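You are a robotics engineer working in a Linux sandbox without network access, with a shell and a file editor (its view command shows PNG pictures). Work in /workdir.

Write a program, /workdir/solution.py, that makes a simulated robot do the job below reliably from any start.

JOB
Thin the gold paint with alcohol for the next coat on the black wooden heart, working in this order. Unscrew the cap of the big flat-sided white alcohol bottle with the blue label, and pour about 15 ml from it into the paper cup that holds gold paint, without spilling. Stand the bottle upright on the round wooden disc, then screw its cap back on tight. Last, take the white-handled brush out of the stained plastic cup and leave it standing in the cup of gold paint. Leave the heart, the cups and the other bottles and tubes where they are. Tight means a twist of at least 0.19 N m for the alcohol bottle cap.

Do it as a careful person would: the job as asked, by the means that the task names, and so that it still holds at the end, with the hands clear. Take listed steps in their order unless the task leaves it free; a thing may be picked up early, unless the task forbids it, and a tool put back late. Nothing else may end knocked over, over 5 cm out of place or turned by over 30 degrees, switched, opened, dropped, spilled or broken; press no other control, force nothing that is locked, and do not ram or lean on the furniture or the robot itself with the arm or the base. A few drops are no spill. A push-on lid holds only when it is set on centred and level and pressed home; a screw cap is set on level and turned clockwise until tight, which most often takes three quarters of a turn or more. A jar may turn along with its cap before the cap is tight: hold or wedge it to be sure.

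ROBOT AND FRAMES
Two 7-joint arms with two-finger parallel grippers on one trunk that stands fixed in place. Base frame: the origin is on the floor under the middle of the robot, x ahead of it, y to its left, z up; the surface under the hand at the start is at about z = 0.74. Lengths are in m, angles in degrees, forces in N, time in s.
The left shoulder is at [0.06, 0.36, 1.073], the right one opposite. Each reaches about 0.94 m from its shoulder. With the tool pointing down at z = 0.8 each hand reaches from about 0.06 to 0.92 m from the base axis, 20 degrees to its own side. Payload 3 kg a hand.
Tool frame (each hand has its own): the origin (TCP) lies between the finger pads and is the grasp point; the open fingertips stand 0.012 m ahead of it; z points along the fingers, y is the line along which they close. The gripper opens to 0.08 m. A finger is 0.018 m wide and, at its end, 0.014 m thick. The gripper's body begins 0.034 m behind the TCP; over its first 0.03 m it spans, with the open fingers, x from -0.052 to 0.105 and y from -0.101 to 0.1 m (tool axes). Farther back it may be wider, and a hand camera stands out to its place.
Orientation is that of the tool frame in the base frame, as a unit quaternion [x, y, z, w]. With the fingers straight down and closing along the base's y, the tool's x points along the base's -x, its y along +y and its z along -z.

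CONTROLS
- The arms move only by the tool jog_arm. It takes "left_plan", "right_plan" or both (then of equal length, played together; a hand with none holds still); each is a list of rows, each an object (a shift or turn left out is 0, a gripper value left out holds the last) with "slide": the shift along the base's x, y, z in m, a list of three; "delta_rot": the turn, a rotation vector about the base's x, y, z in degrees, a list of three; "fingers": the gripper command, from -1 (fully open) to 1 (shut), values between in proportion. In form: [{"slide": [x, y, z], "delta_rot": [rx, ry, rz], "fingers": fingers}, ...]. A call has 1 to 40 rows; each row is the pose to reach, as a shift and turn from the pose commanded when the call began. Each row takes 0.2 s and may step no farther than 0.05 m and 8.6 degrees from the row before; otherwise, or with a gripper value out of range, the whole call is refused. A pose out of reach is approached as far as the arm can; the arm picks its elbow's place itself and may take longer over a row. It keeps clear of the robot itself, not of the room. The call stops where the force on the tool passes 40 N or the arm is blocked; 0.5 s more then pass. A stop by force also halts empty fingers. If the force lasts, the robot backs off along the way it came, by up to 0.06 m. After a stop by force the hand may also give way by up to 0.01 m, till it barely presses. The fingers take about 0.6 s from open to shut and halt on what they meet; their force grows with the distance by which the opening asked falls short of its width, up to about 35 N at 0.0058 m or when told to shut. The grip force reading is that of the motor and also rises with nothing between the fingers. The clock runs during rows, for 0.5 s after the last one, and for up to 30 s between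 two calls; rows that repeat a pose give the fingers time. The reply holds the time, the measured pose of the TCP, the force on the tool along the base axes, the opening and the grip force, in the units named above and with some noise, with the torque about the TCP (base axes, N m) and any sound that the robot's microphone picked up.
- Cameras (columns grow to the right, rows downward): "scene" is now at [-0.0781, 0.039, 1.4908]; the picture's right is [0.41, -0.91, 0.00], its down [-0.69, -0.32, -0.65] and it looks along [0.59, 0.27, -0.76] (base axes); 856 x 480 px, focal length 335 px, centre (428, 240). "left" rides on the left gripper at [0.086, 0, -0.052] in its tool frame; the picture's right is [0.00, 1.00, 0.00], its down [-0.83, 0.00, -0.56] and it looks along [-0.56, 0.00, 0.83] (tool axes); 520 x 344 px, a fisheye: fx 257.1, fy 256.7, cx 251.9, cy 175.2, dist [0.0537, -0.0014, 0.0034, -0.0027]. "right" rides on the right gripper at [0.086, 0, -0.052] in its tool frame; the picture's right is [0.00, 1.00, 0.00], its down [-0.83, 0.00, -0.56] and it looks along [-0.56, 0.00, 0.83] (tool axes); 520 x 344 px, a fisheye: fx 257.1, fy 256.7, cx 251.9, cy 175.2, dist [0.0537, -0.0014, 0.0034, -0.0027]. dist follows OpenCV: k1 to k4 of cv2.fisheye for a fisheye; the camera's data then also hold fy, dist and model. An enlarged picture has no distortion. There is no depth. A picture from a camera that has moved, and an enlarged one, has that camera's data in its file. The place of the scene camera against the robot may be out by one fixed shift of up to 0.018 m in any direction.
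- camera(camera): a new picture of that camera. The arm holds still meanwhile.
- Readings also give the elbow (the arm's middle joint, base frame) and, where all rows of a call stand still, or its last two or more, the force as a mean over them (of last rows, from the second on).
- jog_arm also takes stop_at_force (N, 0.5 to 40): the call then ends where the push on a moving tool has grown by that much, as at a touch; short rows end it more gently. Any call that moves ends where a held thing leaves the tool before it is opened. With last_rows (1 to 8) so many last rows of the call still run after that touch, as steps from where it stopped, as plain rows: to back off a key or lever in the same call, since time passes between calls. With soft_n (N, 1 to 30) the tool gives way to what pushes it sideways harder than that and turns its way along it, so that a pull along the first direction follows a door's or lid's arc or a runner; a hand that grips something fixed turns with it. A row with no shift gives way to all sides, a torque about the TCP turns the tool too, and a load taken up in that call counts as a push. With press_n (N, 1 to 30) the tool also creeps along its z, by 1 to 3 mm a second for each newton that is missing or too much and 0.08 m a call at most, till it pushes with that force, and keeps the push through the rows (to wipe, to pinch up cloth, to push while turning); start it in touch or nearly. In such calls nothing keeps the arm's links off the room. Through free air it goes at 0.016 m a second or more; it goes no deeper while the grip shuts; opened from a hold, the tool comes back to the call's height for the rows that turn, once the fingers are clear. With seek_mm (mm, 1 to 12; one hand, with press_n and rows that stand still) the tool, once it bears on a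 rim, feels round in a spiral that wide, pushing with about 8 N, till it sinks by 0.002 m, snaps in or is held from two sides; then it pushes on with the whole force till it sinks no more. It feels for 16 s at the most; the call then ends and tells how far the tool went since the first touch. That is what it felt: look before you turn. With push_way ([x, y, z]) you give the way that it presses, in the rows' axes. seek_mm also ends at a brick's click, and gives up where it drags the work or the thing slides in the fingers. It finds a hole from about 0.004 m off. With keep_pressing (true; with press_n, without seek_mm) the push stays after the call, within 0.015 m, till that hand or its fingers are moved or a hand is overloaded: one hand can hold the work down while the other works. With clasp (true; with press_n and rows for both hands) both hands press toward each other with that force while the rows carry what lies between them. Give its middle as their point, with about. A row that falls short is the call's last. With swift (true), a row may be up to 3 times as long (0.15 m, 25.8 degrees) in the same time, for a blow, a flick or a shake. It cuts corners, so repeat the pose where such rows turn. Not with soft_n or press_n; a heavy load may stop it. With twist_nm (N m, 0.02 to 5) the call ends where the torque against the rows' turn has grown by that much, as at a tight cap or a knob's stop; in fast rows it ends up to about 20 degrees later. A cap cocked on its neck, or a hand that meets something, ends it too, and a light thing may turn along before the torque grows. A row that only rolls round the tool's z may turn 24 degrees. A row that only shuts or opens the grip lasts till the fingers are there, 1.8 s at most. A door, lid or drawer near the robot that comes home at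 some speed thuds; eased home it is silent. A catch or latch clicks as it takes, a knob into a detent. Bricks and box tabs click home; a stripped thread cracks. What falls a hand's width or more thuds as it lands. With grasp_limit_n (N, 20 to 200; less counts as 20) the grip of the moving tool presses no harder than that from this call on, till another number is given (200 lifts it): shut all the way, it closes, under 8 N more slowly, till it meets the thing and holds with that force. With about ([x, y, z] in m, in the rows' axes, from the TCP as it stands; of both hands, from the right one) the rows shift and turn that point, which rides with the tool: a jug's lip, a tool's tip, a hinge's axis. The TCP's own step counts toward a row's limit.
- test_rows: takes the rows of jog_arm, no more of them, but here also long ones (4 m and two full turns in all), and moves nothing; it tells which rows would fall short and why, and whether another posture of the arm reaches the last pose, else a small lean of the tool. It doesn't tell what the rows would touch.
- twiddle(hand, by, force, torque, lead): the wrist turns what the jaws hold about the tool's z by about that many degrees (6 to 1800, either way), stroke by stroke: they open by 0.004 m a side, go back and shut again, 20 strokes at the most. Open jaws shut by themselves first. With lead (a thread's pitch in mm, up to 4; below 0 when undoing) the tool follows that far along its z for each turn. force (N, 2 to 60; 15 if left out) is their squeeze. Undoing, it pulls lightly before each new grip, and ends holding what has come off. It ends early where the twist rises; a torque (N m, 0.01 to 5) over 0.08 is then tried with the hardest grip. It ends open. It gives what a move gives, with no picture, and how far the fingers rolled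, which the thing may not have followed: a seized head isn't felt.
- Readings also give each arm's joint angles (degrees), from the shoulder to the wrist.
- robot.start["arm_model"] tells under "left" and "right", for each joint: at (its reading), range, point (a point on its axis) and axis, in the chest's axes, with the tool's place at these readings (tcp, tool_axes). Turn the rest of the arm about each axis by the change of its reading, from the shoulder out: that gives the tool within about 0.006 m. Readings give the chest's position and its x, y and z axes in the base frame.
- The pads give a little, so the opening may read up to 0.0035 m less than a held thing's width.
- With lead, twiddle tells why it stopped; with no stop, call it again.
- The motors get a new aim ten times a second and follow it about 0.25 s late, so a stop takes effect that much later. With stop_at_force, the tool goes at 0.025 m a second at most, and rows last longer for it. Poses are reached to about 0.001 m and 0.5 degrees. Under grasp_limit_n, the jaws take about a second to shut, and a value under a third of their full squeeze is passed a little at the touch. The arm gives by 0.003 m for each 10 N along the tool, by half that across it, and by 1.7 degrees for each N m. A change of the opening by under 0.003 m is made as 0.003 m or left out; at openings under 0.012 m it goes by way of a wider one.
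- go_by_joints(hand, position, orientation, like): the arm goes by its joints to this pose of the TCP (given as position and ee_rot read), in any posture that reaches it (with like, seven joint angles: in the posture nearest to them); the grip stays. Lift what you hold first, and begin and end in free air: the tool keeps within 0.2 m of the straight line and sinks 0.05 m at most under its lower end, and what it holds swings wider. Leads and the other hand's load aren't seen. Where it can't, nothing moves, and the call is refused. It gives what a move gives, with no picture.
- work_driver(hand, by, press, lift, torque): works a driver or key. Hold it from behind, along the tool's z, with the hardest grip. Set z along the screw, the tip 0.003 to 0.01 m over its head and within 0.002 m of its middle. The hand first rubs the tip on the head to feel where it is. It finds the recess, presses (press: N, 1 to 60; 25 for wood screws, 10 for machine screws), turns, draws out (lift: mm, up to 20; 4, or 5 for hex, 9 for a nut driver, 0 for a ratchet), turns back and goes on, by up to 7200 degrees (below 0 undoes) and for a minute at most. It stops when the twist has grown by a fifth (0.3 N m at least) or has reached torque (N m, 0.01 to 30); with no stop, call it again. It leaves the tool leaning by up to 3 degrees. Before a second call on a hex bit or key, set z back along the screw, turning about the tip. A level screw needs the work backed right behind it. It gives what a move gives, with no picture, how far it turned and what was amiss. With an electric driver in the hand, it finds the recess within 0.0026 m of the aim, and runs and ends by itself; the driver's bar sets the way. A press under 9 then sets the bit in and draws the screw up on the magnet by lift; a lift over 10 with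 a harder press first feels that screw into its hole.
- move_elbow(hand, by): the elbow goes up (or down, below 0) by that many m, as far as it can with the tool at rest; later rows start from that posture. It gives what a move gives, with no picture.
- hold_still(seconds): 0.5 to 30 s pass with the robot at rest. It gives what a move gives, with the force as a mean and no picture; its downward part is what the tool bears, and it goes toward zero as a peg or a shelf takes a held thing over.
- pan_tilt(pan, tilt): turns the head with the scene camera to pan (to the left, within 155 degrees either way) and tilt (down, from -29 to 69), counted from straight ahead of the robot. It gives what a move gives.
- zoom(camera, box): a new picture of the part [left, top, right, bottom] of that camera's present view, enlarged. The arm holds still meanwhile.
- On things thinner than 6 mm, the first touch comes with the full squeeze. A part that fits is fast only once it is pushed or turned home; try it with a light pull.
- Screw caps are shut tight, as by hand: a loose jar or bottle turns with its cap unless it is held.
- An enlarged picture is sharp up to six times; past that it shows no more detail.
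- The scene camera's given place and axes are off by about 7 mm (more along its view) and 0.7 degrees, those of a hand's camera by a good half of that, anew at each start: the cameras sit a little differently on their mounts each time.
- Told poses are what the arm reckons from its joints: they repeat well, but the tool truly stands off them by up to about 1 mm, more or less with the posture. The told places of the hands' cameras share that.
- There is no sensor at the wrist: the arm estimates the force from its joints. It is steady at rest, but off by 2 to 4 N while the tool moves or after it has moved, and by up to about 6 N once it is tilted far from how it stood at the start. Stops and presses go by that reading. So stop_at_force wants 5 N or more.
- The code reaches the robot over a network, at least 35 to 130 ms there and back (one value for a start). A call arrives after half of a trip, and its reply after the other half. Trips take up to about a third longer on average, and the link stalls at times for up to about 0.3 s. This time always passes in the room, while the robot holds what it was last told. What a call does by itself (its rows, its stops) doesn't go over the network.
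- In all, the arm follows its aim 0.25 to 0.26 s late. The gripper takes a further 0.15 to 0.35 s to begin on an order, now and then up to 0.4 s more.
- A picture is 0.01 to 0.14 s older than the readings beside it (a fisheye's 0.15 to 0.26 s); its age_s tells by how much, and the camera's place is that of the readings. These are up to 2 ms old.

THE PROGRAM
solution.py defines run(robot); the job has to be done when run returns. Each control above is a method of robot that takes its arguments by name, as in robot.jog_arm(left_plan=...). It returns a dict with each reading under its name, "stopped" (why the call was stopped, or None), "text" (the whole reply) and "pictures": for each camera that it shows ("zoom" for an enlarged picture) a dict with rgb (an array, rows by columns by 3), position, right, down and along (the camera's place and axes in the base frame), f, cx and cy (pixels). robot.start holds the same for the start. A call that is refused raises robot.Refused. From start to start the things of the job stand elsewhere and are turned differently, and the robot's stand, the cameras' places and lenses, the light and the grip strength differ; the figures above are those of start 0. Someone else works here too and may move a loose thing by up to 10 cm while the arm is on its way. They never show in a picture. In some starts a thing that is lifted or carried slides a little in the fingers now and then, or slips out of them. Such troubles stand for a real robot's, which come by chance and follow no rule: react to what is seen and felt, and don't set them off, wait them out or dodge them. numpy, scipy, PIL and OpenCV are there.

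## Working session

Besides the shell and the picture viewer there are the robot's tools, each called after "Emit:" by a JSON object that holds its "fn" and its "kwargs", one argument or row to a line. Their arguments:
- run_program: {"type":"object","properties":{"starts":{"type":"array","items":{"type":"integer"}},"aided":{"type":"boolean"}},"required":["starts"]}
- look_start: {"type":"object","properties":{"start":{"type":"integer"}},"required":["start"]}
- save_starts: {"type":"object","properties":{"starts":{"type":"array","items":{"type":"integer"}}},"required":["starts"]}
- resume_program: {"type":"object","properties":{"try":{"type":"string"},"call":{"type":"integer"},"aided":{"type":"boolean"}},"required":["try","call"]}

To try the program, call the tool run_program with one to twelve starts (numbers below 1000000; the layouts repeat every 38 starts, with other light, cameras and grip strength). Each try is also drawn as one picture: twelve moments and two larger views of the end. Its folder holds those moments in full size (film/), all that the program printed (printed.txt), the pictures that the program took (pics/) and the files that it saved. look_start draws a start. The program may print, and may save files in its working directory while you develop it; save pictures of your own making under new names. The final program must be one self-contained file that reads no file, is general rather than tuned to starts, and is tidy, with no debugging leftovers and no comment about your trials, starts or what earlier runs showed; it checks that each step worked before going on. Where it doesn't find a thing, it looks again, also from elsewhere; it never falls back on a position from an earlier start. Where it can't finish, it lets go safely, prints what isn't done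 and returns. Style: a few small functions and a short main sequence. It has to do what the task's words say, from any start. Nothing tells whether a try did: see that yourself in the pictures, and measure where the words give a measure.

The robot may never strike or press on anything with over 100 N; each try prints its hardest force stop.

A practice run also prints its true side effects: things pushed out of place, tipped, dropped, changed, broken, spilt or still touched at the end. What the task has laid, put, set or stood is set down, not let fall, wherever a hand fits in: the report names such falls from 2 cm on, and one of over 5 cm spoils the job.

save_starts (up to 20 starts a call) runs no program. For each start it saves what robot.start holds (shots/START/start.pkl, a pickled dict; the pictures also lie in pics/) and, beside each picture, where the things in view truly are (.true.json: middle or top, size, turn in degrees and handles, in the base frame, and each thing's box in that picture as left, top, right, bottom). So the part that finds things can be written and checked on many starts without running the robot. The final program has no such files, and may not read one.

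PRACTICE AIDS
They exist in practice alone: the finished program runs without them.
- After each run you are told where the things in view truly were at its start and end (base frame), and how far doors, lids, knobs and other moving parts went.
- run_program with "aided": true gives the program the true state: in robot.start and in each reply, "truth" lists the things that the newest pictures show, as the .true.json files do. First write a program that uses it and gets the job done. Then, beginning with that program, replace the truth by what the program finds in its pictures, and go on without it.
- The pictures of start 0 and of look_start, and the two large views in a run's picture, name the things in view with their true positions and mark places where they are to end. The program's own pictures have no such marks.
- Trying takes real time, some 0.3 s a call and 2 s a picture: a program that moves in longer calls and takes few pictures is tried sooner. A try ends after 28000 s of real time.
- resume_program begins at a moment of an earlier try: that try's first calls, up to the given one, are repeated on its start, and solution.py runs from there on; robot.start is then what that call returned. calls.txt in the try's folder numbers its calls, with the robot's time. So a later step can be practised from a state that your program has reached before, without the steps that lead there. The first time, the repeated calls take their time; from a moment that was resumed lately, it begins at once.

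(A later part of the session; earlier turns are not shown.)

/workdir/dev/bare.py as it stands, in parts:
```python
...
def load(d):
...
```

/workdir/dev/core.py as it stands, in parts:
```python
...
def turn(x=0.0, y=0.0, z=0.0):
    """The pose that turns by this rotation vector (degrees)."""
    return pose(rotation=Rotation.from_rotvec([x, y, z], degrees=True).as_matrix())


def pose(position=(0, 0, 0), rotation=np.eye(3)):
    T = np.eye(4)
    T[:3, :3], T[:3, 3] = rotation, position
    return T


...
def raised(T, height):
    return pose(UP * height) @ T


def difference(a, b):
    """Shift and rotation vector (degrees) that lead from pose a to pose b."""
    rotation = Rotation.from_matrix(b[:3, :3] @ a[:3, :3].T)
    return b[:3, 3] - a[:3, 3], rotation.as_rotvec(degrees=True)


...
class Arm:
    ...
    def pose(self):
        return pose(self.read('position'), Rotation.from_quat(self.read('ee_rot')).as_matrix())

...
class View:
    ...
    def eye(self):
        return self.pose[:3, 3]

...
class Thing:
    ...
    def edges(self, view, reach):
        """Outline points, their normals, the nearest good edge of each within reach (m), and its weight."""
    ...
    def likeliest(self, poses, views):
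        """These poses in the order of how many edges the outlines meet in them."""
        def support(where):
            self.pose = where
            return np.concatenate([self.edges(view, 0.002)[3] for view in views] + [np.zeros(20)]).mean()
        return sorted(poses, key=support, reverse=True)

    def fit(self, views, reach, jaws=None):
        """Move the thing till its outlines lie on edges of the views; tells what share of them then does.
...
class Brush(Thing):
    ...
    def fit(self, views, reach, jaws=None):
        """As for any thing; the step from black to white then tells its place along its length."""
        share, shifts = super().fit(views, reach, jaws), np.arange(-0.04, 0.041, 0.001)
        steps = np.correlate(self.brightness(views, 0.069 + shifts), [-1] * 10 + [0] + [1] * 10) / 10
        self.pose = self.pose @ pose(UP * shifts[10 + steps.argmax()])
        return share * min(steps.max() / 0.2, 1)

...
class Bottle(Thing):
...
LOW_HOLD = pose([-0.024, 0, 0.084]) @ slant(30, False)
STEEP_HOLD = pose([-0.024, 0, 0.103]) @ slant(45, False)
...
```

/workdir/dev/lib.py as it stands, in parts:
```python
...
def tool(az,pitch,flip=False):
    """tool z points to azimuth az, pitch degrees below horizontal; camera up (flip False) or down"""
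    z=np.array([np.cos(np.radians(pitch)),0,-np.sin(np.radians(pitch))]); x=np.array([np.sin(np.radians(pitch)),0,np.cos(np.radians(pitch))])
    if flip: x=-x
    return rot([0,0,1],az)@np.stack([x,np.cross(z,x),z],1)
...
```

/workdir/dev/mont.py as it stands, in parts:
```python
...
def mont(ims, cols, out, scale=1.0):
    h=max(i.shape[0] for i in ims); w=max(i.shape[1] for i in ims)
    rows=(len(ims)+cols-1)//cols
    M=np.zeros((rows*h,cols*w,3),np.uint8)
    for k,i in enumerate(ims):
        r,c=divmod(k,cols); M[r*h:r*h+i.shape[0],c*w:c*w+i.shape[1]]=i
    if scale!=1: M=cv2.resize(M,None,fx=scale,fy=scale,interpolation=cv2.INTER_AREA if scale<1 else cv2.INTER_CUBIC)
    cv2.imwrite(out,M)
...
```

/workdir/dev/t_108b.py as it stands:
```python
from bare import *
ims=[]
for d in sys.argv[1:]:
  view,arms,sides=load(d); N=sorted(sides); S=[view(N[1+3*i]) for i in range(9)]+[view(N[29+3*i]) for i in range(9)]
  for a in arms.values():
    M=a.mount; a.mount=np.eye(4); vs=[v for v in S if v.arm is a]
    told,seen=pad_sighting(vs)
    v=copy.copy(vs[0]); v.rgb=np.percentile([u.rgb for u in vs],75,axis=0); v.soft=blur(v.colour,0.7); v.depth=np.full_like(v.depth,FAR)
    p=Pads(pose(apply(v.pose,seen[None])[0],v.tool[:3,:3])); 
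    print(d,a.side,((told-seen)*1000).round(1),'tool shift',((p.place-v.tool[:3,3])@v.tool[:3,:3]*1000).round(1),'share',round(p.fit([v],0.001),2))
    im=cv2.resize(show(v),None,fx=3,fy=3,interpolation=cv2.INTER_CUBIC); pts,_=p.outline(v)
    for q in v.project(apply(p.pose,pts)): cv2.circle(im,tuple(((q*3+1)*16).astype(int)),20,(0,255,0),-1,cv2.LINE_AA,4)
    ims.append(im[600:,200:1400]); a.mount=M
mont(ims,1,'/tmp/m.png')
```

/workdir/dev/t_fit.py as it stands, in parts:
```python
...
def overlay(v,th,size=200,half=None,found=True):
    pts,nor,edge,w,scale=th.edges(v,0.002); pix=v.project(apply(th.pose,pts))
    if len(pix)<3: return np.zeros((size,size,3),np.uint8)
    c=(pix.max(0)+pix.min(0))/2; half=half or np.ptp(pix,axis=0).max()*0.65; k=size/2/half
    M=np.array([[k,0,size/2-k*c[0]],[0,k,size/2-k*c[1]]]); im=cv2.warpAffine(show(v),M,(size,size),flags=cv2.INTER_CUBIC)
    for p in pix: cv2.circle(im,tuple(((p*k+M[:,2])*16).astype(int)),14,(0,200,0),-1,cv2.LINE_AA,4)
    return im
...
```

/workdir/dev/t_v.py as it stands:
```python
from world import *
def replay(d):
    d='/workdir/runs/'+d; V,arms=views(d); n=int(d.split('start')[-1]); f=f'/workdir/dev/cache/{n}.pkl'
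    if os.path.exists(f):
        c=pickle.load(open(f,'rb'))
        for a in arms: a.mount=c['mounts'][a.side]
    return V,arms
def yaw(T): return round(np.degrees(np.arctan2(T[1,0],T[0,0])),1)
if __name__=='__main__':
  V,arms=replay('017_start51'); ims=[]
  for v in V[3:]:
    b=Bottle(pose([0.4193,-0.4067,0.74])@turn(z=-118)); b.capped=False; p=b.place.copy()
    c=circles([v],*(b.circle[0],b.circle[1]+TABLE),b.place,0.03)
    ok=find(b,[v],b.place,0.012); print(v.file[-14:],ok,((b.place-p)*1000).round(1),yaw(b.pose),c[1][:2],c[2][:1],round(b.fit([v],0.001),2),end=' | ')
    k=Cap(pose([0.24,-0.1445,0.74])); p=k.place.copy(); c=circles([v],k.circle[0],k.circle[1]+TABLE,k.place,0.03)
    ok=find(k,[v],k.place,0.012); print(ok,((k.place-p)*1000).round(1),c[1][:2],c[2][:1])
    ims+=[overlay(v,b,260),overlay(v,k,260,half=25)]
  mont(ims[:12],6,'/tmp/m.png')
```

Emit:
{"fn": "run_program", "kwargs": {
  "starts": [146,149,117,136]
}}

```text
start 146: the program ran to its end; ended at 1089 s after 639 calls; force stops 0; side effects: none; picture: runs/046_start146/film.png
truly, at the start (base frame, m): alcohol bottle middle [0.955, 0.227, 0.823], turned -172.0 degrees; gold paint cup middle [0.534, 0.293, 0.768], turned 178.0 degrees; round blank middle [0.232, 0.104, 0.743], turned 103.0 degrees; art brush middle [0.822, 0.233, 0.814], turned 179.0 degrees; pearl paint flip lid middle [0.557, 0.002, 0.836], turned to -0.0 degrees (shut 0.0, open 150.0); pearl paint cap middle [0.557, 0.002, 0.824], turned -5.0 degrees; gold paint flip lid middle [0.532, -0.054, 0.836], turned to -0.0 degrees (shut 0.0, open 150.0); gold paint cap middle [0.532, -0.054, 0.824], turned -1.0 degrees; pearl paint bottle middle [0.557, 0.002, 0.784], turned -5.0 degrees;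 portion cup middle [0.694, -0.07, 0.766], turned 161.0 degrees; gold paint bottle middle [0.532, -0.054, 0.784], turned -1.0 degrees; red stir stick middle [0.577, 0.146, 0.791], turned -20.0 degrees; painted heart middle [0.747, -0.157, 0.795], turned -90.0 degrees; portion cup middle [0.805, -0.062, 0.766], turned 152.0 degrees; portion cup middle [0.691, -0.199, 0.766], turned 157.0 degrees; red paint cup middle [0.585, 0.161, 0.768], turned -6.0 degrees
truly, at the end (base frame, m): alcohol bottle middle [0.231, 0.104, 0.829], turned 177.0 degrees; gold paint cup middle [0.534, 0.293, 0.768], turned 178.0 degrees; round blank middle [0.233, 0.104, 0.743], turned 103.0 degrees; art brush middle [0.549, 0.318, 0.812], turned -21.0 degrees; tote lid middle [0.525, 0.745, 0.886], turned -90.0 degrees
truly, parts that move: pearl paint flip lid turns from 0 (shut) to 150 (open) degrees: -0 at the start, -0 to -0 on the way, -0 at the end; gold paint flip lid turns from 0 (shut) to 150 (open) degrees: -0 at the start, -0 to -0 on the way, -0 at the end; alcohol sprayer trigger turns from 0 (shut) to 20 (open) degrees: -0 at the start, -0 to -0 on the way, -0 at the end; medium pump slides from 0 (shut) to 13 (open) mm: -0 at the start, -0 to -0 on the way, -0 at the end; heat tool switch turns from 9 (shut) to -9 (open) degrees: 9 at the start, 9 to 9 on the way, 9 at the end; box lid turns from 0 (shut) to 170 (open) degrees: -0 at the start, -0 to -0 on the way, -0 at the end
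Poured: the cup shows 16.1 ml more.
Capped: it turns no farther after 449 degrees.
All steps are done.

start 149: the program ran to its end; ended at 874 s after 498 calls; force stops 0; side effects: alcohol bottle is still touched; picture: runs/046_start149/film.png
truly, at the start (base frame, m): alcohol bottle middle [0.963, 0.322, 0.823], turned -95.0 degrees; gold paint cup middle [0.46, 0.395, 0.768], turned -20.0 degrees; round blank middle [0.247, 0.266, 0.743], turned -60.0 degrees; art brush middle [0.823, 0.433, 0.814], turned 179.0 degrees; gold paint flip lid middle [0.532, 0.146, 0.836], turned to -0.0 degrees (shut 0.0, open 150.0); gold paint cap middle [0.532, 0.146, 0.824], turned -1.0 degrees; pearl paint flip lid middle [0.557, 0.202, 0.836], turned to -0.0 degrees (shut 0.0, open 150.0); pearl paint cap middle [0.557, 0.202, 0.824], turned -5.0 degrees; gold paint bottle middle [0.532, 0.146, 0.784], turned -1.0 degrees; red paint tube middle [0.624, 0.46, 0.83], turned 173.0 degrees; portion cup middle [0.691, 0.001, 0.766], turned 157.0 degrees; red stir stick middle [0.577, 0.346, 0.791], turned -20.0 degrees; pearl paint bottle middle [0.557, 0.202, 0.784], turned -5.0 degrees; painted heart middle [0.747, 0.043, 0.795], turned -90.0 degrees; portion cup middle [0.694, 0.129, 0.766], turned 161.0 degrees; red paint cup middle [0.586, 0.361, 0.768], turned -6.0 degrees
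truly, at the end (base frame, m): alcohol bottle middle [0.389, 0.27, 0.823], turned -80.0 degrees; gold paint cup middle [0.46, 0.395, 0.768], turned -20.0 degrees; round blank middle [0.247, 0.266, 0.743], turned -60.0 degrees; art brush middle [0.823, 0.433, 0.814], turned 179.0 degrees; pearl paint flip lid middle [0.557, 0.202, 0.836], turned to -0.0 degrees (shut 0.0, open 150.0); alcohol bottle cap middle [0.371, 0.053, 0.747], turned -131.0 degrees; red stir stick middle [0.577, 0.346, 0.791], turned -20.0 degrees; red paint cup middle [0.586, 0.361, 0.768], turned -6.0 degrees; red paint tube middle [0.624, 0.46, 0.83], turned 173.0 degrees; tube cap middle [0.624, 0.46, 0.751], turned 173.0 degrees; silver paint cup middle [0.715, 0.405, 0.768], turned -14.0 degrees; silver stir stick middle [0.732, 0.404, 0.791], turned 87.0 degrees; texture paste tube middle [0.68, 0.489, 0.837], turned 169.0 degrees; painted heart middle [0.747, 0.043, 0.795], turned -90.0 degrees
truly, parts that move: gold paint flip lid turns from 0 (shut) to 150 (open) degrees: -0 at the start, -0 to -0 on the way, -0 at the end; pearl paint flip lid turns from 0 (shut) to 150 (open) degrees: -0 at the start, -0 to -0 on the way, -0 at the end; alcohol sprayer trigger turns from 0 (shut) to 20 (open) degrees: -0 at the start, -0 to -0 on the way, -0 at the end; medium pump slides from 0 (shut) to 13 (open) mm: -0 at the start, -0 to -0 on the way, -0 at the end; heat tool switch turns from 9 (shut) to -9 (open) degrees: 9 at the start, 9 to 9 on the way, 9 at the end; kitchen scale tare button slides from 0 (shut) to 2 (open) mm: -0 at the start, -0 to -0 on the way, -0 at the end; box lid turns from 0 (shut) to 170 (open) degrees: -0 at the start, -0 to -0 on the way, -0 at the end
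Poured: the cup shows 17.3 ml more.
Trouble: the alcohol bottle finds nothing to stand on.
Trouble: the alcohol bottle finds nothing to stand on.
Trouble: the alcohol bottle finds nothing to stand on.
Trouble: the alcohol bottle finds nothing to stand on.
Trouble: the alcohol bottle finds nothing to stand on.
Trouble: the alcohol bottle finds nothing to stand on.
Not done: stand the bottle on the disc; screw the cap on; stand the brush in the gold paint

start 117: the program ran to its end; ended at 1186 s after 816 calls; force stops 0; side effects: spilled 3 ml or g; something was spilt; picture: runs/046_start117/film.png
truly, at the start (base frame, m): alcohol bottle middle [0.308, -0.517, 0.823], turned 111.0 degrees; gold paint cup middle [0.736, -0.527, 0.768], turned 74.0 degrees; round blank middle [0.912, -0.22, 0.743], turned -67.0 degrees; art brush middle [0.478, -0.433, 0.814], turned -1.0 degrees; alcohol bottle cap middle [0.308, -0.517, 0.902], turned 111.0 degrees; painted heart middle [0.553, -0.043, 0.795], turned 90.0 degrees; portion cup middle [0.486, 0.022, 0.766], turned -37.0 degrees; portion cup middle [0.495, -0.138, 0.766], turned -28.0 degrees; texture paste tube middle [0.62, -0.489, 0.837], turned -11.0 degrees; portion cup middle [0.606, -0.129, 0.766], turned -19.0 degrees; stained cup middle [0.478, -0.407, 0.771], turned 159.0 degrees; silver stir stick middle [0.568, -0.403, 0.791], turned -93.0 degrees; red paint tube middle [0.677, -0.46, 0.83], turned -7.0 degrees; silver paint cup middle [0.586, -0.405, 0.768], turned 166.0 degrees; gold paint flip lid middle [0.768, -0.146, 0.836], turned to -0.0 degrees (shut 0.0, open 150.0); pearl paint flip lid middle [0.743, -0.202, 0.836], turned to -0.0 degrees (shut 0.0, open 150.0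)
truly, at the end (base frame, m): alcohol bottle middle [0.912, -0.22, 0.829], turned -27.0 degrees; gold paint cup middle [0.736, -0.527, 0.768], turned 74.0 degrees; round blank middle [0.917, -0.221, 0.743], turned -72.0 degrees; art brush middle [0.751, -0.502, 0.812], turned 33.0 degrees; medium bottle middle [0.345, 0.45, 0.822], turned 90.0 degrees; alcohol sprayer middle [0.335, 0.325, 0.852], turned 90.0 degrees
truly, parts that move: gold paint flip lid turns from 0 (shut) to 150 (open) degrees: -0 at the start, -0 to -0 on the way, -0 at the end; pearl paint flip lid turns from 0 (shut) to 150 (open) degrees: -0 at the start, -0 to -0 on the way, -0 at the end; heat tool switch turns from 9 (shut) to -9 (open) degrees: 9 at the start, 9 to 9 on the way, 9 at the end; alcohol sprayer trigger turns from 0 (shut) to 20 (open) degrees: -0 at the start, -0 to -0 on the way, -0 at the end; medium pump slides from 0 (shut) to 13 (open) mm: -0 at the start, -0 to -0 on the way, -0 at the end; kitchen scale tare button slides from 0 (shut) to 2 (open) mm: -0 at the start, -0 to -0 on the way, -0 at the end; box lid turns from 0 (shut) to 170 (open) degrees: -0 at the start, -0 to -0 on the way, -0 at the end
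Poured: the cup shows 14.7 ml more.
Capped: it turns no farther after 455 degrees.
All steps are done.

start 136: the program ran to its end; ended at 1124 s after 698 calls; force stops 0; side effects: none; picture: runs/046_start136/film.png
truly, at the start (base frame, m): alcohol bottle middle [0.966, -0.392, 0.823], turned 119.0 degrees; gold paint cup middle [0.686, -0.406, 0.768], turned -166.0 degrees; round blank middle [0.319, -0.363, 0.743], turned 177.0 degrees; art brush middle [0.822, -0.267, 0.814], turned 179.0 degrees; pearl paint flip lid middle [0.557, -0.498, 0.836], turned to -0.0 degrees (shut 0.0, open 150.0); pearl paint cap middle [0.557, -0.498, 0.824], turned -5.0 degrees; gold paint flip lid middle [0.532, -0.554, 0.836], turned to -0.0 degrees (shut 0.0, open 150.0); gold paint cap middle [0.532, -0.554, 0.824], turned -1.0 degrees; tote lid middle [0.525, 0.245, 0.886], turned -90.0 degrees; red stir stick middle [0.577, -0.354, 0.791], turned -20.0 degrees; pearl paint bottle middle [0.557, -0.498, 0.784], turned -5.0 degrees; red paint cup middle [0.585, -0.339, 0.768], turned -6.0 degrees; red paint tube middle [0.623, -0.24, 0.83], turned 173.0 degrees; gold paint bottle middle [0.532, -0.554, 0.784], turned -1.0 degrees; texture paste tube middle [0.68, -0.211, 0.837], turned 169.0 degrees; tube cap middle [0.623, -0.24, 0.751], turned 173.0 degrees
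truly, at the end (base frame, m): alcohol bottle middle [0.32, -0.365, 0.829], turned -47.0 degrees; gold paint cup middle [0.686, -0.406, 0.768], turned -166.0 degrees; round blank middle [0.318, -0.363, 0.743], turned 177.0 degrees; art brush middle [0.672, -0.432, 0.812], turned -147.0 degrees; alcohol bottle cap middle [0.32, -0.365, 0.908], turned 147.0 degrees; tote lid middle [0.525, 0.245, 0.886], turned -90.0 degrees; gold paint flip lid middle [0.532, -0.554, 0.836], turned to -0.0 degrees (shut 0.0, open 150.0); gold paint cap middle [0.532, -0.554, 0.824], turned -1.0 degrees
truly, parts that move: pearl paint flip lid turns from 0 (shut) to 150 (open) degrees: -0 at the start, -0 to -0 on the way, -0 at the end; gold paint flip lid turns from 0 (shut) to 150 (open) degrees: -0 at the start, -0 to -0 on the way, -0 at the end; box lid turns from 0 (shut) to 170 (open) degrees: -0 at the start, -0 to -0 on the way, -0 at the end
Poured: the cup shows 14.5 ml more.
Capped: it turns no farther after 443 degrees.
All steps are done.
```

```bash
cd /workdir; awk '{printf "%s:%s:%s ", $1,$2,substr($4,1,4)}' runs/046_start149/calls.txt | tr ' ' '\n' | tail -85 | tr '\n' ' '; echo; ls runs/046_start149/pics | grep png | tail -14 | tr '\n' ' '; python3 - <<'E'
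from PIL import Image
import glob
fs=sorted(glob.glob('/workdir/runs/046_start149/pics/*.png'))[-9:]+sorted(glob.glob('/workdir/runs/046_start149/film/*.png'))[-3:]
W=Image.new('RGB',(4*450,3*340))
for i,f in enumerate(fs):
    im=Image.open(f); im.thumbnail((450,340)); W.paste(im,(i%4*450,i//4*340))
W.save('/tmp/m.png')
E
```

```text
414:673.4:zoom 415:673.5:zoom 416:674.5:hold 417:674.6:came 418:678.3:jog_ 419:683.9:hold 420:684.0:zoom 421:689.6:jog_ 422:693.1:go_b 423:694.9:go_b 424:699.9:go_b 425:701.4:go_b 426:703.5:go_b 427:706.3:go_b 428:707.6:go_b 429:708.7:hold 430:708.7:came 431:708.8:zoom 432:710.0:hold 433:710.1:came 434:710.2:zoom 435:711.3:hold 436:711.3:came 437:714.3:jog_ 438:722.9:jog_ 439:725.5:jog_ 440:727.1:hold 441:728.5:jog_ 442:730.7:go_b 443:732.8:go_b 444:734.6:go_b 445:736.2:hold 446:739.8:go_b 447:740.6:go_b 448:741.4:go_b 449:742.2:go_b 450:743.0:go_b 451:743.8:go_b 452:744.6:go_b 453:745.4:go_b 454:747.5:go_b 455:749.3:go_b 456:750.4:jog_ 457:759.1:jog_ 458:761.6:jog_ 459:763.2:hold 460:764.0:jog_ 461:765.5:hold 462:770.8:go_b 463:771.7:go_b 464:772.8:jog_ 465:781.4:jog_ 466:784.0:jog_ 467:785.5:hold 468:786.2:jog_ 469:787.8:hold 470:791.9:go_b 471:793.3:go_b 472:794.4:jog_ 473:803.0:jog_ 474:805.5:jog_ 475:807.1:hold 476:807.9:jog_ 477:809.4:hold 478:814.8:go_b 479:815.6:go_b 480:816.9:jog_ 481:825.5:jog_ 482:828.0:jog_ 483:829.6:hold 484:831.1:jog_ 485:832.6:hold 486:838.1:go_b 487:838.8:go_b 488:840.0:jog_ 489:848.5:jog_ 490:851.1:jog_ 491:852.6:hold 492:853.4:jog_ 493:855.0:hold 494:860.6:go_b 495:861.8:jog_ 496:870.3:jog_ 497:872.5:jog_ 498:874.2:jog_ 
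451_zoom.png 453_right.png 456_zoom.png 457_zoom.png 460_right.png 463_zoom.png 464_zoom.png 466_right.png 469_zoom.png 480_left.png 481_zoom.png 483_left.png 484_zoom.png 486_right.png 
```

View /tmp/m.png

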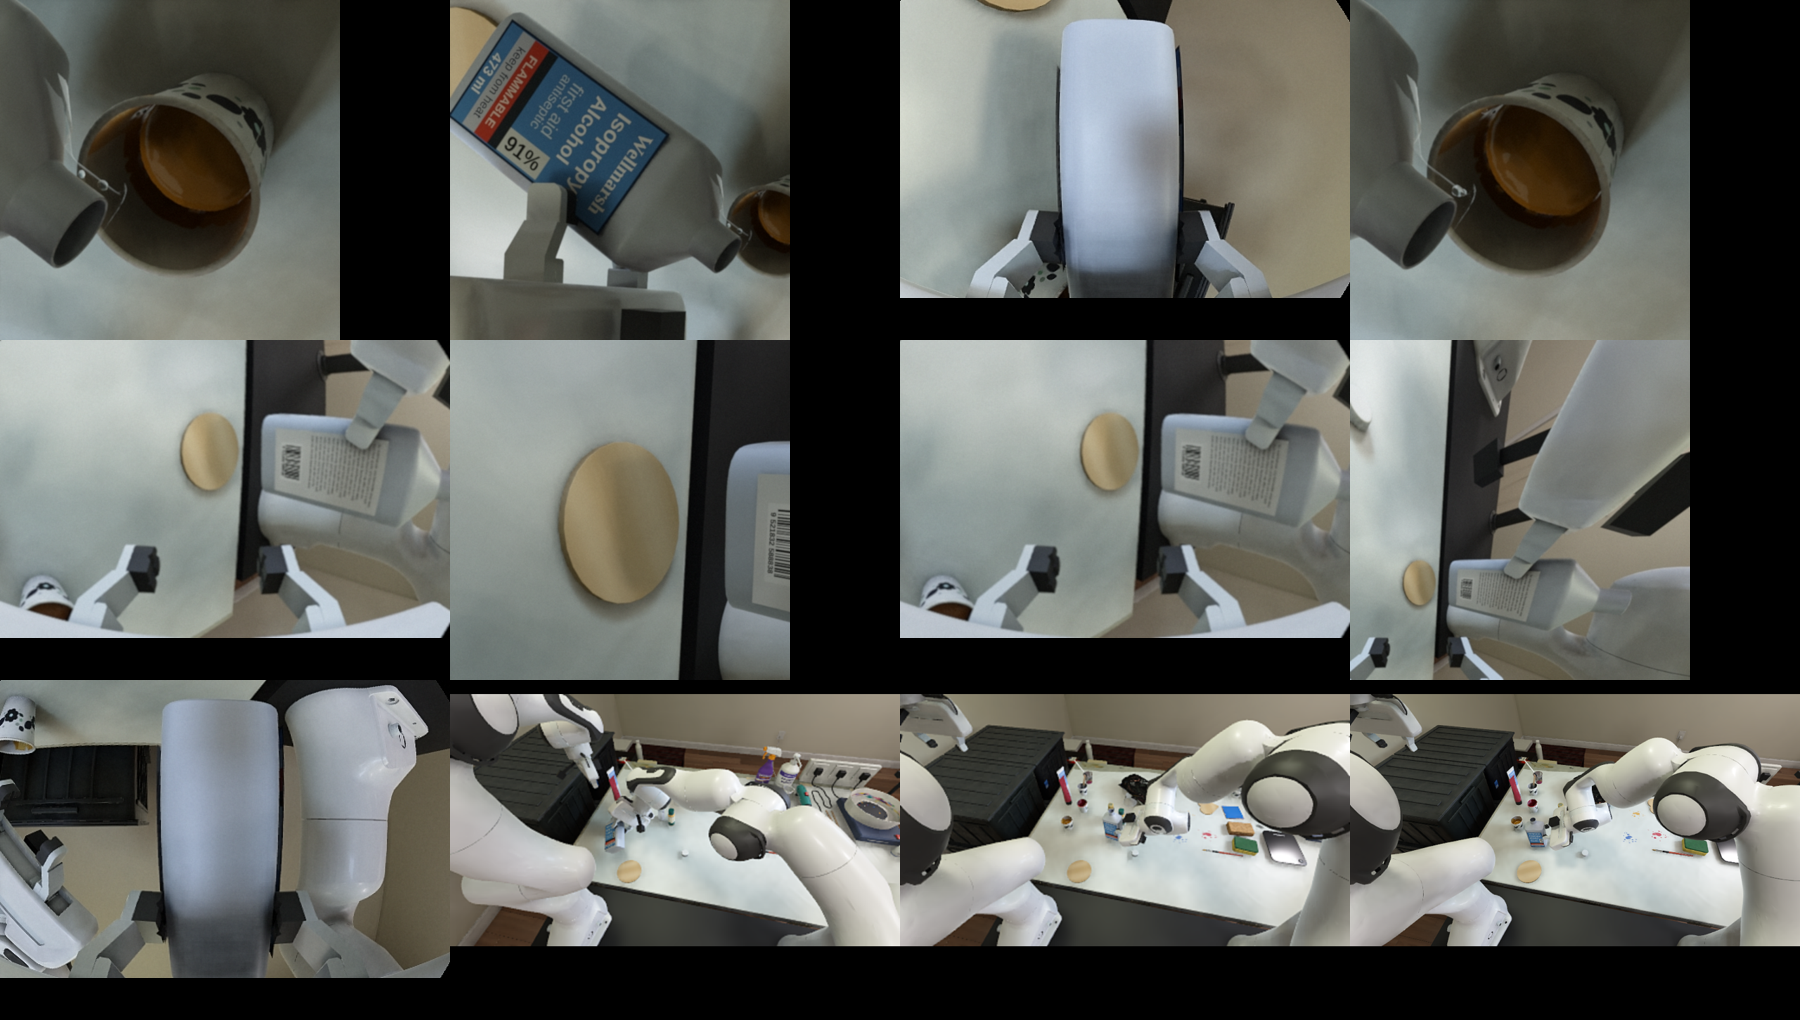

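View /workdir/runs/046_start149/film.png

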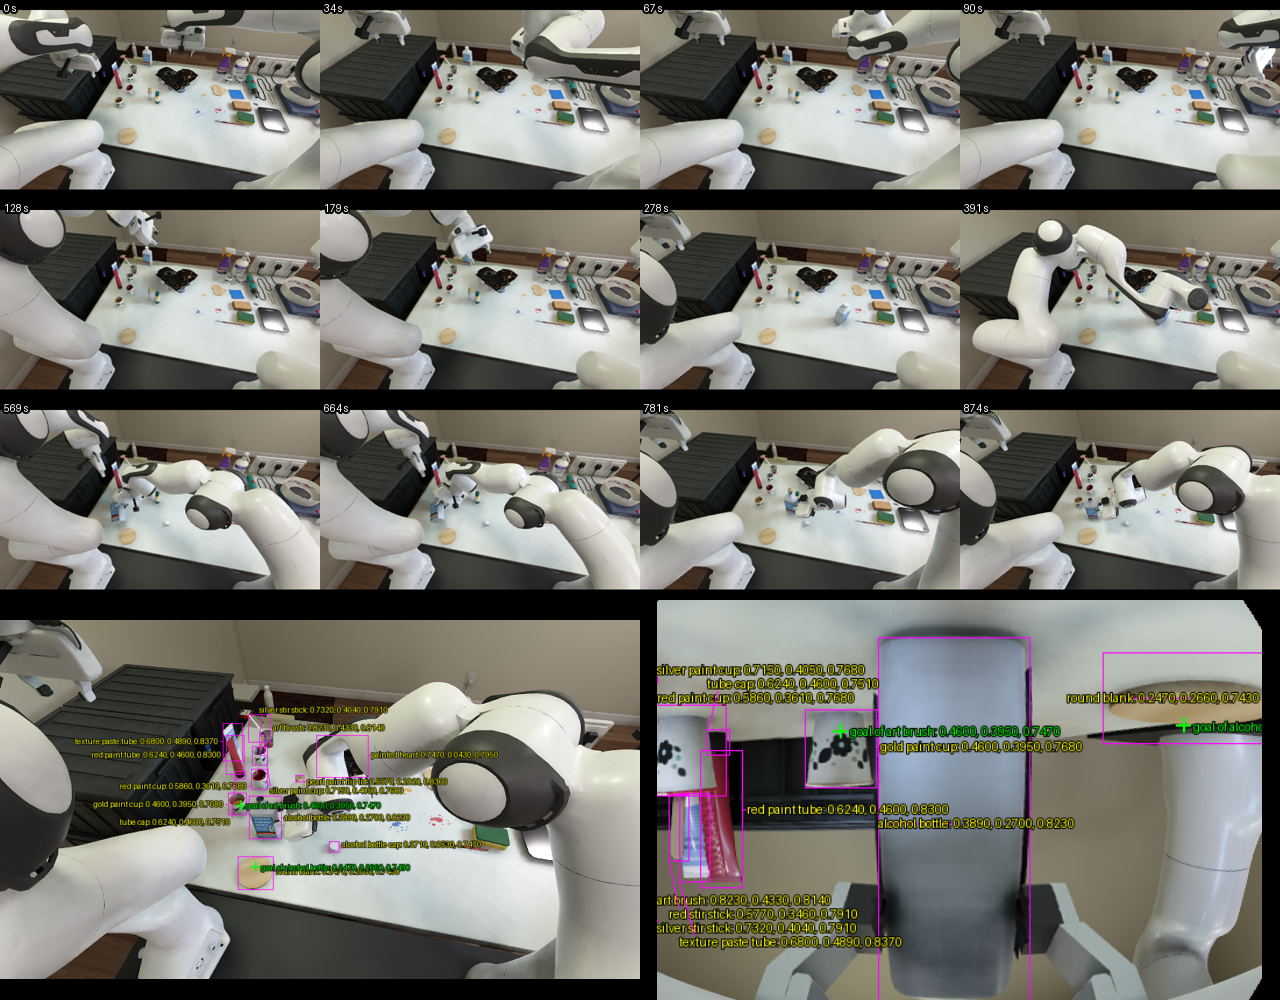

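```bash
cd /workdir/dev; /tmp/py t_108b.py 046_start149 046_start117; cat > t_149.py <<'E'
from bare import *
view,arms,sides=load('046_start149')
for a in arms.values(): print(a.side,(a.mount[:3,3]*1000).round(1),difference(np.eye(4),a.mount)[1].round(2))
own=view(486,0.05); tool=own.tool; others=[view(483),view(484)]
a=arms['right']; a.pose=tool
ims=[]
for name,H in(('low',LOW_HOLD),('steep',STEEP_HOLD)):
    b=Bottle(tool@np.linalg.inv(H)); b.capped=False; print(name,b.pose[:3,2],b.place)
H=LOW_HOLD; b=Bottle(tool@np.linalg.inv(H)); b.capped=False; grasp=np.linalg.inv(H); before=b.pose
views=[own,*others]
ims+=[overlay(v,b,400) for v in views]
starts=[raised(tool@turn(y=p)@grasp,-d) for p in range(-15,16,3) for d in np.arange(0,0.065,0.004)]
best=[]
for s in [before,*b.likeliest(starts,views)[:5]]:
    b.pose=s; f=b.fit(views,0.005,tool); print(round(f,3),'start',((s[:3,3]-before[:3,3])*1000).round(),'end',((b.place-before[:3,3])*1000).round(),difference(before,b.pose)[1].round(),[len(b.edges(v,0.003)[3]) for v in views],[round(float(b.edges(v,0.003)[3].sum()),1) for v in views]); best.append((f,b.pose))
b.pose=max(best[1:],key=lambda x:x[0])[1]; ims+=[overlay(v,b,400) for v in views]
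mont(ims,3,'/tmp/m.png')
E
/tmp/py t_149.py; ls ../runs/046_start117/pics | grep png | sed 's/.png//' | tail -n +58 | tr '\n' ' '
```

```text
046_start149 left [ 4.9  3.7 -4.1] tool shift [ 0.7 -4.9  5.5] share 0.96
046_start149 right [-0.4  3.7  6. ] tool shift [ 6.5  0.4 -2.9] share 0.92
046_start117 left [2.6 3.6 5.9] tool shift [ 6.3 -2.6 -2.9] share 0.94
046_start117 right [-2.4  1.3  1.6] tool shift [ 2.   2.4 -0.6] share 0.96
left [ 4.8  3.7 -4.2] [0.05 0.1  0.04]
right [-0.5  3.8  6. ] [ 0.07  0.01 -0.2 ]
low [-0.0127  0.0354  0.9993] [0.2505 0.2565 0.8412]
steep [ 0.0548 -0.2156  0.9749] [0.2439 0.2811 0.831 ]
0.345 start [0. 0. 0.] end [-2.  9. -1.] [3. 1. 0.] [68, 43, 141] [58.3, 26.2, 59.1]
0.396 start [ -2.   8. -41.] end [ -4.  13. -41.] [8. 2. 0.] [131, 141, 142] [89.6, 102.2, 104.1]
0.536 start [  2.  -9. -66.] end [  2.  -6. -66.] [-5. -1. -0.] [151, 141, 141] [83.8, 102.6, 101.6]
0.451 start [  6. -22. -63.] end [  4. -16. -63.] [-12.  -3.  -0.] [152, 141, 141] [96.3, 103.4, 97.8]
0.476 start [  6. -22. -67.] end [  4. -16. -70.] [-12.  -3.  -0.] [148, 141, 141] [82.6, 108.2, 108.0]
0.516 start [  5. -17. -62.] end [  2.  -8. -65.] [-8. -2. -0.] [151, 141, 141] [92.8, 107.0, 106.3]
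241_left 245_left 255_right 256_zoom 279_left 280_zoom 287_left 288_zoom 293_left 294_zoom 393_left 394_zoom 400_left 401_zoom 403_right 415_left 416_zoom 418_left 419_zoom 421_right 424_left 425_zoom 427_zoom 429_right 432_zoom 433_zoom 435_right 439_zoom 440_zoom 442_right 445_zoom 446_zoom 448_right 451_zoom 452_zoom 454_right 458_zoom 459_zoom 461_right 464_zoom 465_zoom 467_right 470_zoom 471_zoom 473_right 477_zoom 478_zoom 480_right 483_zoom 484_zoom 486_right 489_zoom 490_zoom 492_right 495_zoom 496_zoom 498_right 502_zoom 503_zoom 505_right 508_zoom 509_zoom 511_right 514_zoom 530_left 531_zoom 533_left 534_zoom 536_right 547_left 548_zoom 552_right 553_zoom 556_right 557_zoom 561_right 562_zoom 579_right 580_zoom 590_right 591_zoom 593_right 594_zoom 596_right 602_right 606_right 610_right 617_right 621_right 627_right 631_right 637_right 641_right 648_right 652_right 658_right 662_right 668_right 672_right 679_right 683_right 689_right 693_right 699_right 703_right 710_right 714_right 720_right 724_right 730_right 734_right 740_right 744_right 751_right 755_right 759_right 760_zoom 764_right 765_zoom 768_right 769_zoom 774_right 775_zoom 838_right 839_zoom 856_left 857_zoom 859_left 860_zoom 862_right 872_left 873_zoom 
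```

View /tmp/m.png

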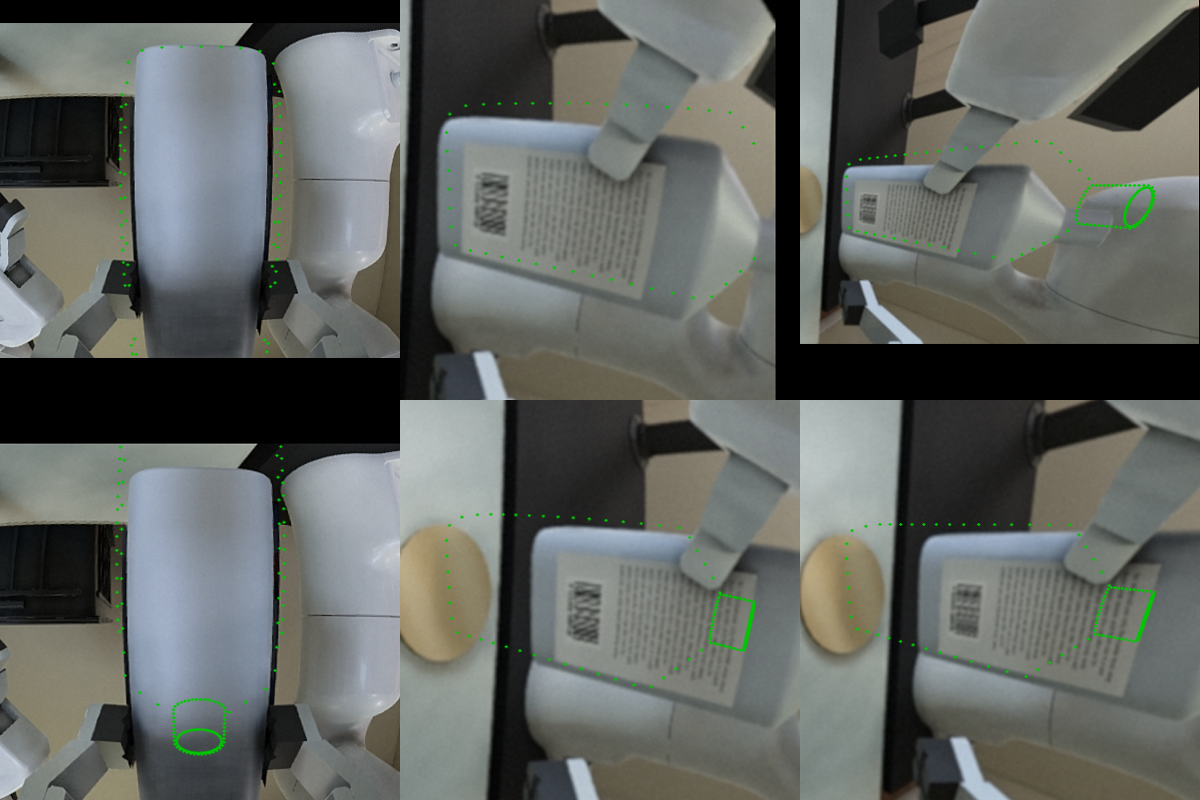

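```bash
cd /workdir; grep -o "slid [a-z]* [0-9]* t=[0-9]* err [0-9]*>[0-9]* tilt -\?[0-9]*" runs/03[0-9]*/printed.txt runs/040*/printed.txt | awk '{split($6,e,">"); if($3>=9||e[1]>=8) print}' | sed 's/runs.//; s/.printed.txt:slid//'; ls dev/t_sl*.py; cat dev/t_sl11.py; ls runs/*/slids.pkl | wc -l; python3 - <<'E'
from PIL import Image
import glob
d='/workdir/runs/046_start117/pics/'
fs=['425_zoom','427_zoom','432_zoom','439_zoom','445_zoom','451_zoom','458_zoom','464_zoom','470_zoom','477_zoom','483_zoom','489_zoom','495_zoom','502_zoom','508_zoom','514_zoom','424_left','509_zoom']
W=Image.new('RGB',(6*320,3*320))
for i,f in enumerate(fs):
    im=Image.open(d+f+'.png'); im.thumbnail((320,320)); W.paste(im,(i%6*320,i//6*320))
W.save('/tmp/m.png')
E
```

```text
032_start47 brush 11 t=880 err 5>6 tilt -1
032_start61 brush 11 t=892 err 0>8 tilt 2
033_start103 alcoh 9 t=598 err 2>7 tilt -1
033_start103 alcoh 0 t=623 err 8>8 tilt -1
033_start103 alcoh 0 t=632 err 9>9 tilt -0
033_start103 alcoh 0 t=644 err 9>9 tilt 0
033_start103 alcoh 17 t=655 err 9>15 tilt 5
033_start112 alcoh 28 t=515 err 22>2 tilt 0
034_start40 alcoh 9 t=720 err 3>1 tilt 0
034_start40 alcoh 15 t=906 err 11>1 tilt -0
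034_start42 alcoh 17 t=584 err 15>2 tilt -1
034_start42 alcoh 17 t=820 err 11>1 tilt -0
034_start42 brush 19 t=1110 err 1>12 tilt 4
034_start44 alcoh 13 t=605 err 7>2 tilt -0
034_start44 alcoh 9 t=632 err 7>1 tilt -1
035_start54 alcoh 16 t=569 err 16>1 tilt 0
036_start62 alcoh 12 t=584 err 7>1 tilt 0
dev/t_sl.py
dev/t_sl10.py
dev/t_sl11.py
dev/t_sl2.py
dev/t_sl3.py
dev/t_sl4.py
dev/t_sl5.py
dev/t_sl6.py
dev/t_sl7.py
dev/t_sl8.py
dev/t_sl9.py
from t_sl2 import *
for run in sys.argv[1:]:
    g=None; out=[]
    for s,th,own,vs in cases(run):
        if s['name'][0]!='a' or not s['truth']: continue
        if g is not None and not (np.allclose(s['grasp'],last,atol=1e-4)): g=None
        if g is not None: th.pose=own.tool@g
        e0=err(th.pose,s); r=slid(A(th,own),*vs); e1=err(th.pose,s); g=np.linalg.inv(own.tool)@th.pose; last=np.linalg.inv(own.tool)@s['after']
        out.append(f"{s['clock']:.0f}:{e1[0]:.0f}"+(f"[slid {r*1000:.0f} from {e0[0]:.0f}, tilt {e1[1]:.0f}]" if r else ''))
    print(run,' '.join(out),flush=True)
39
```

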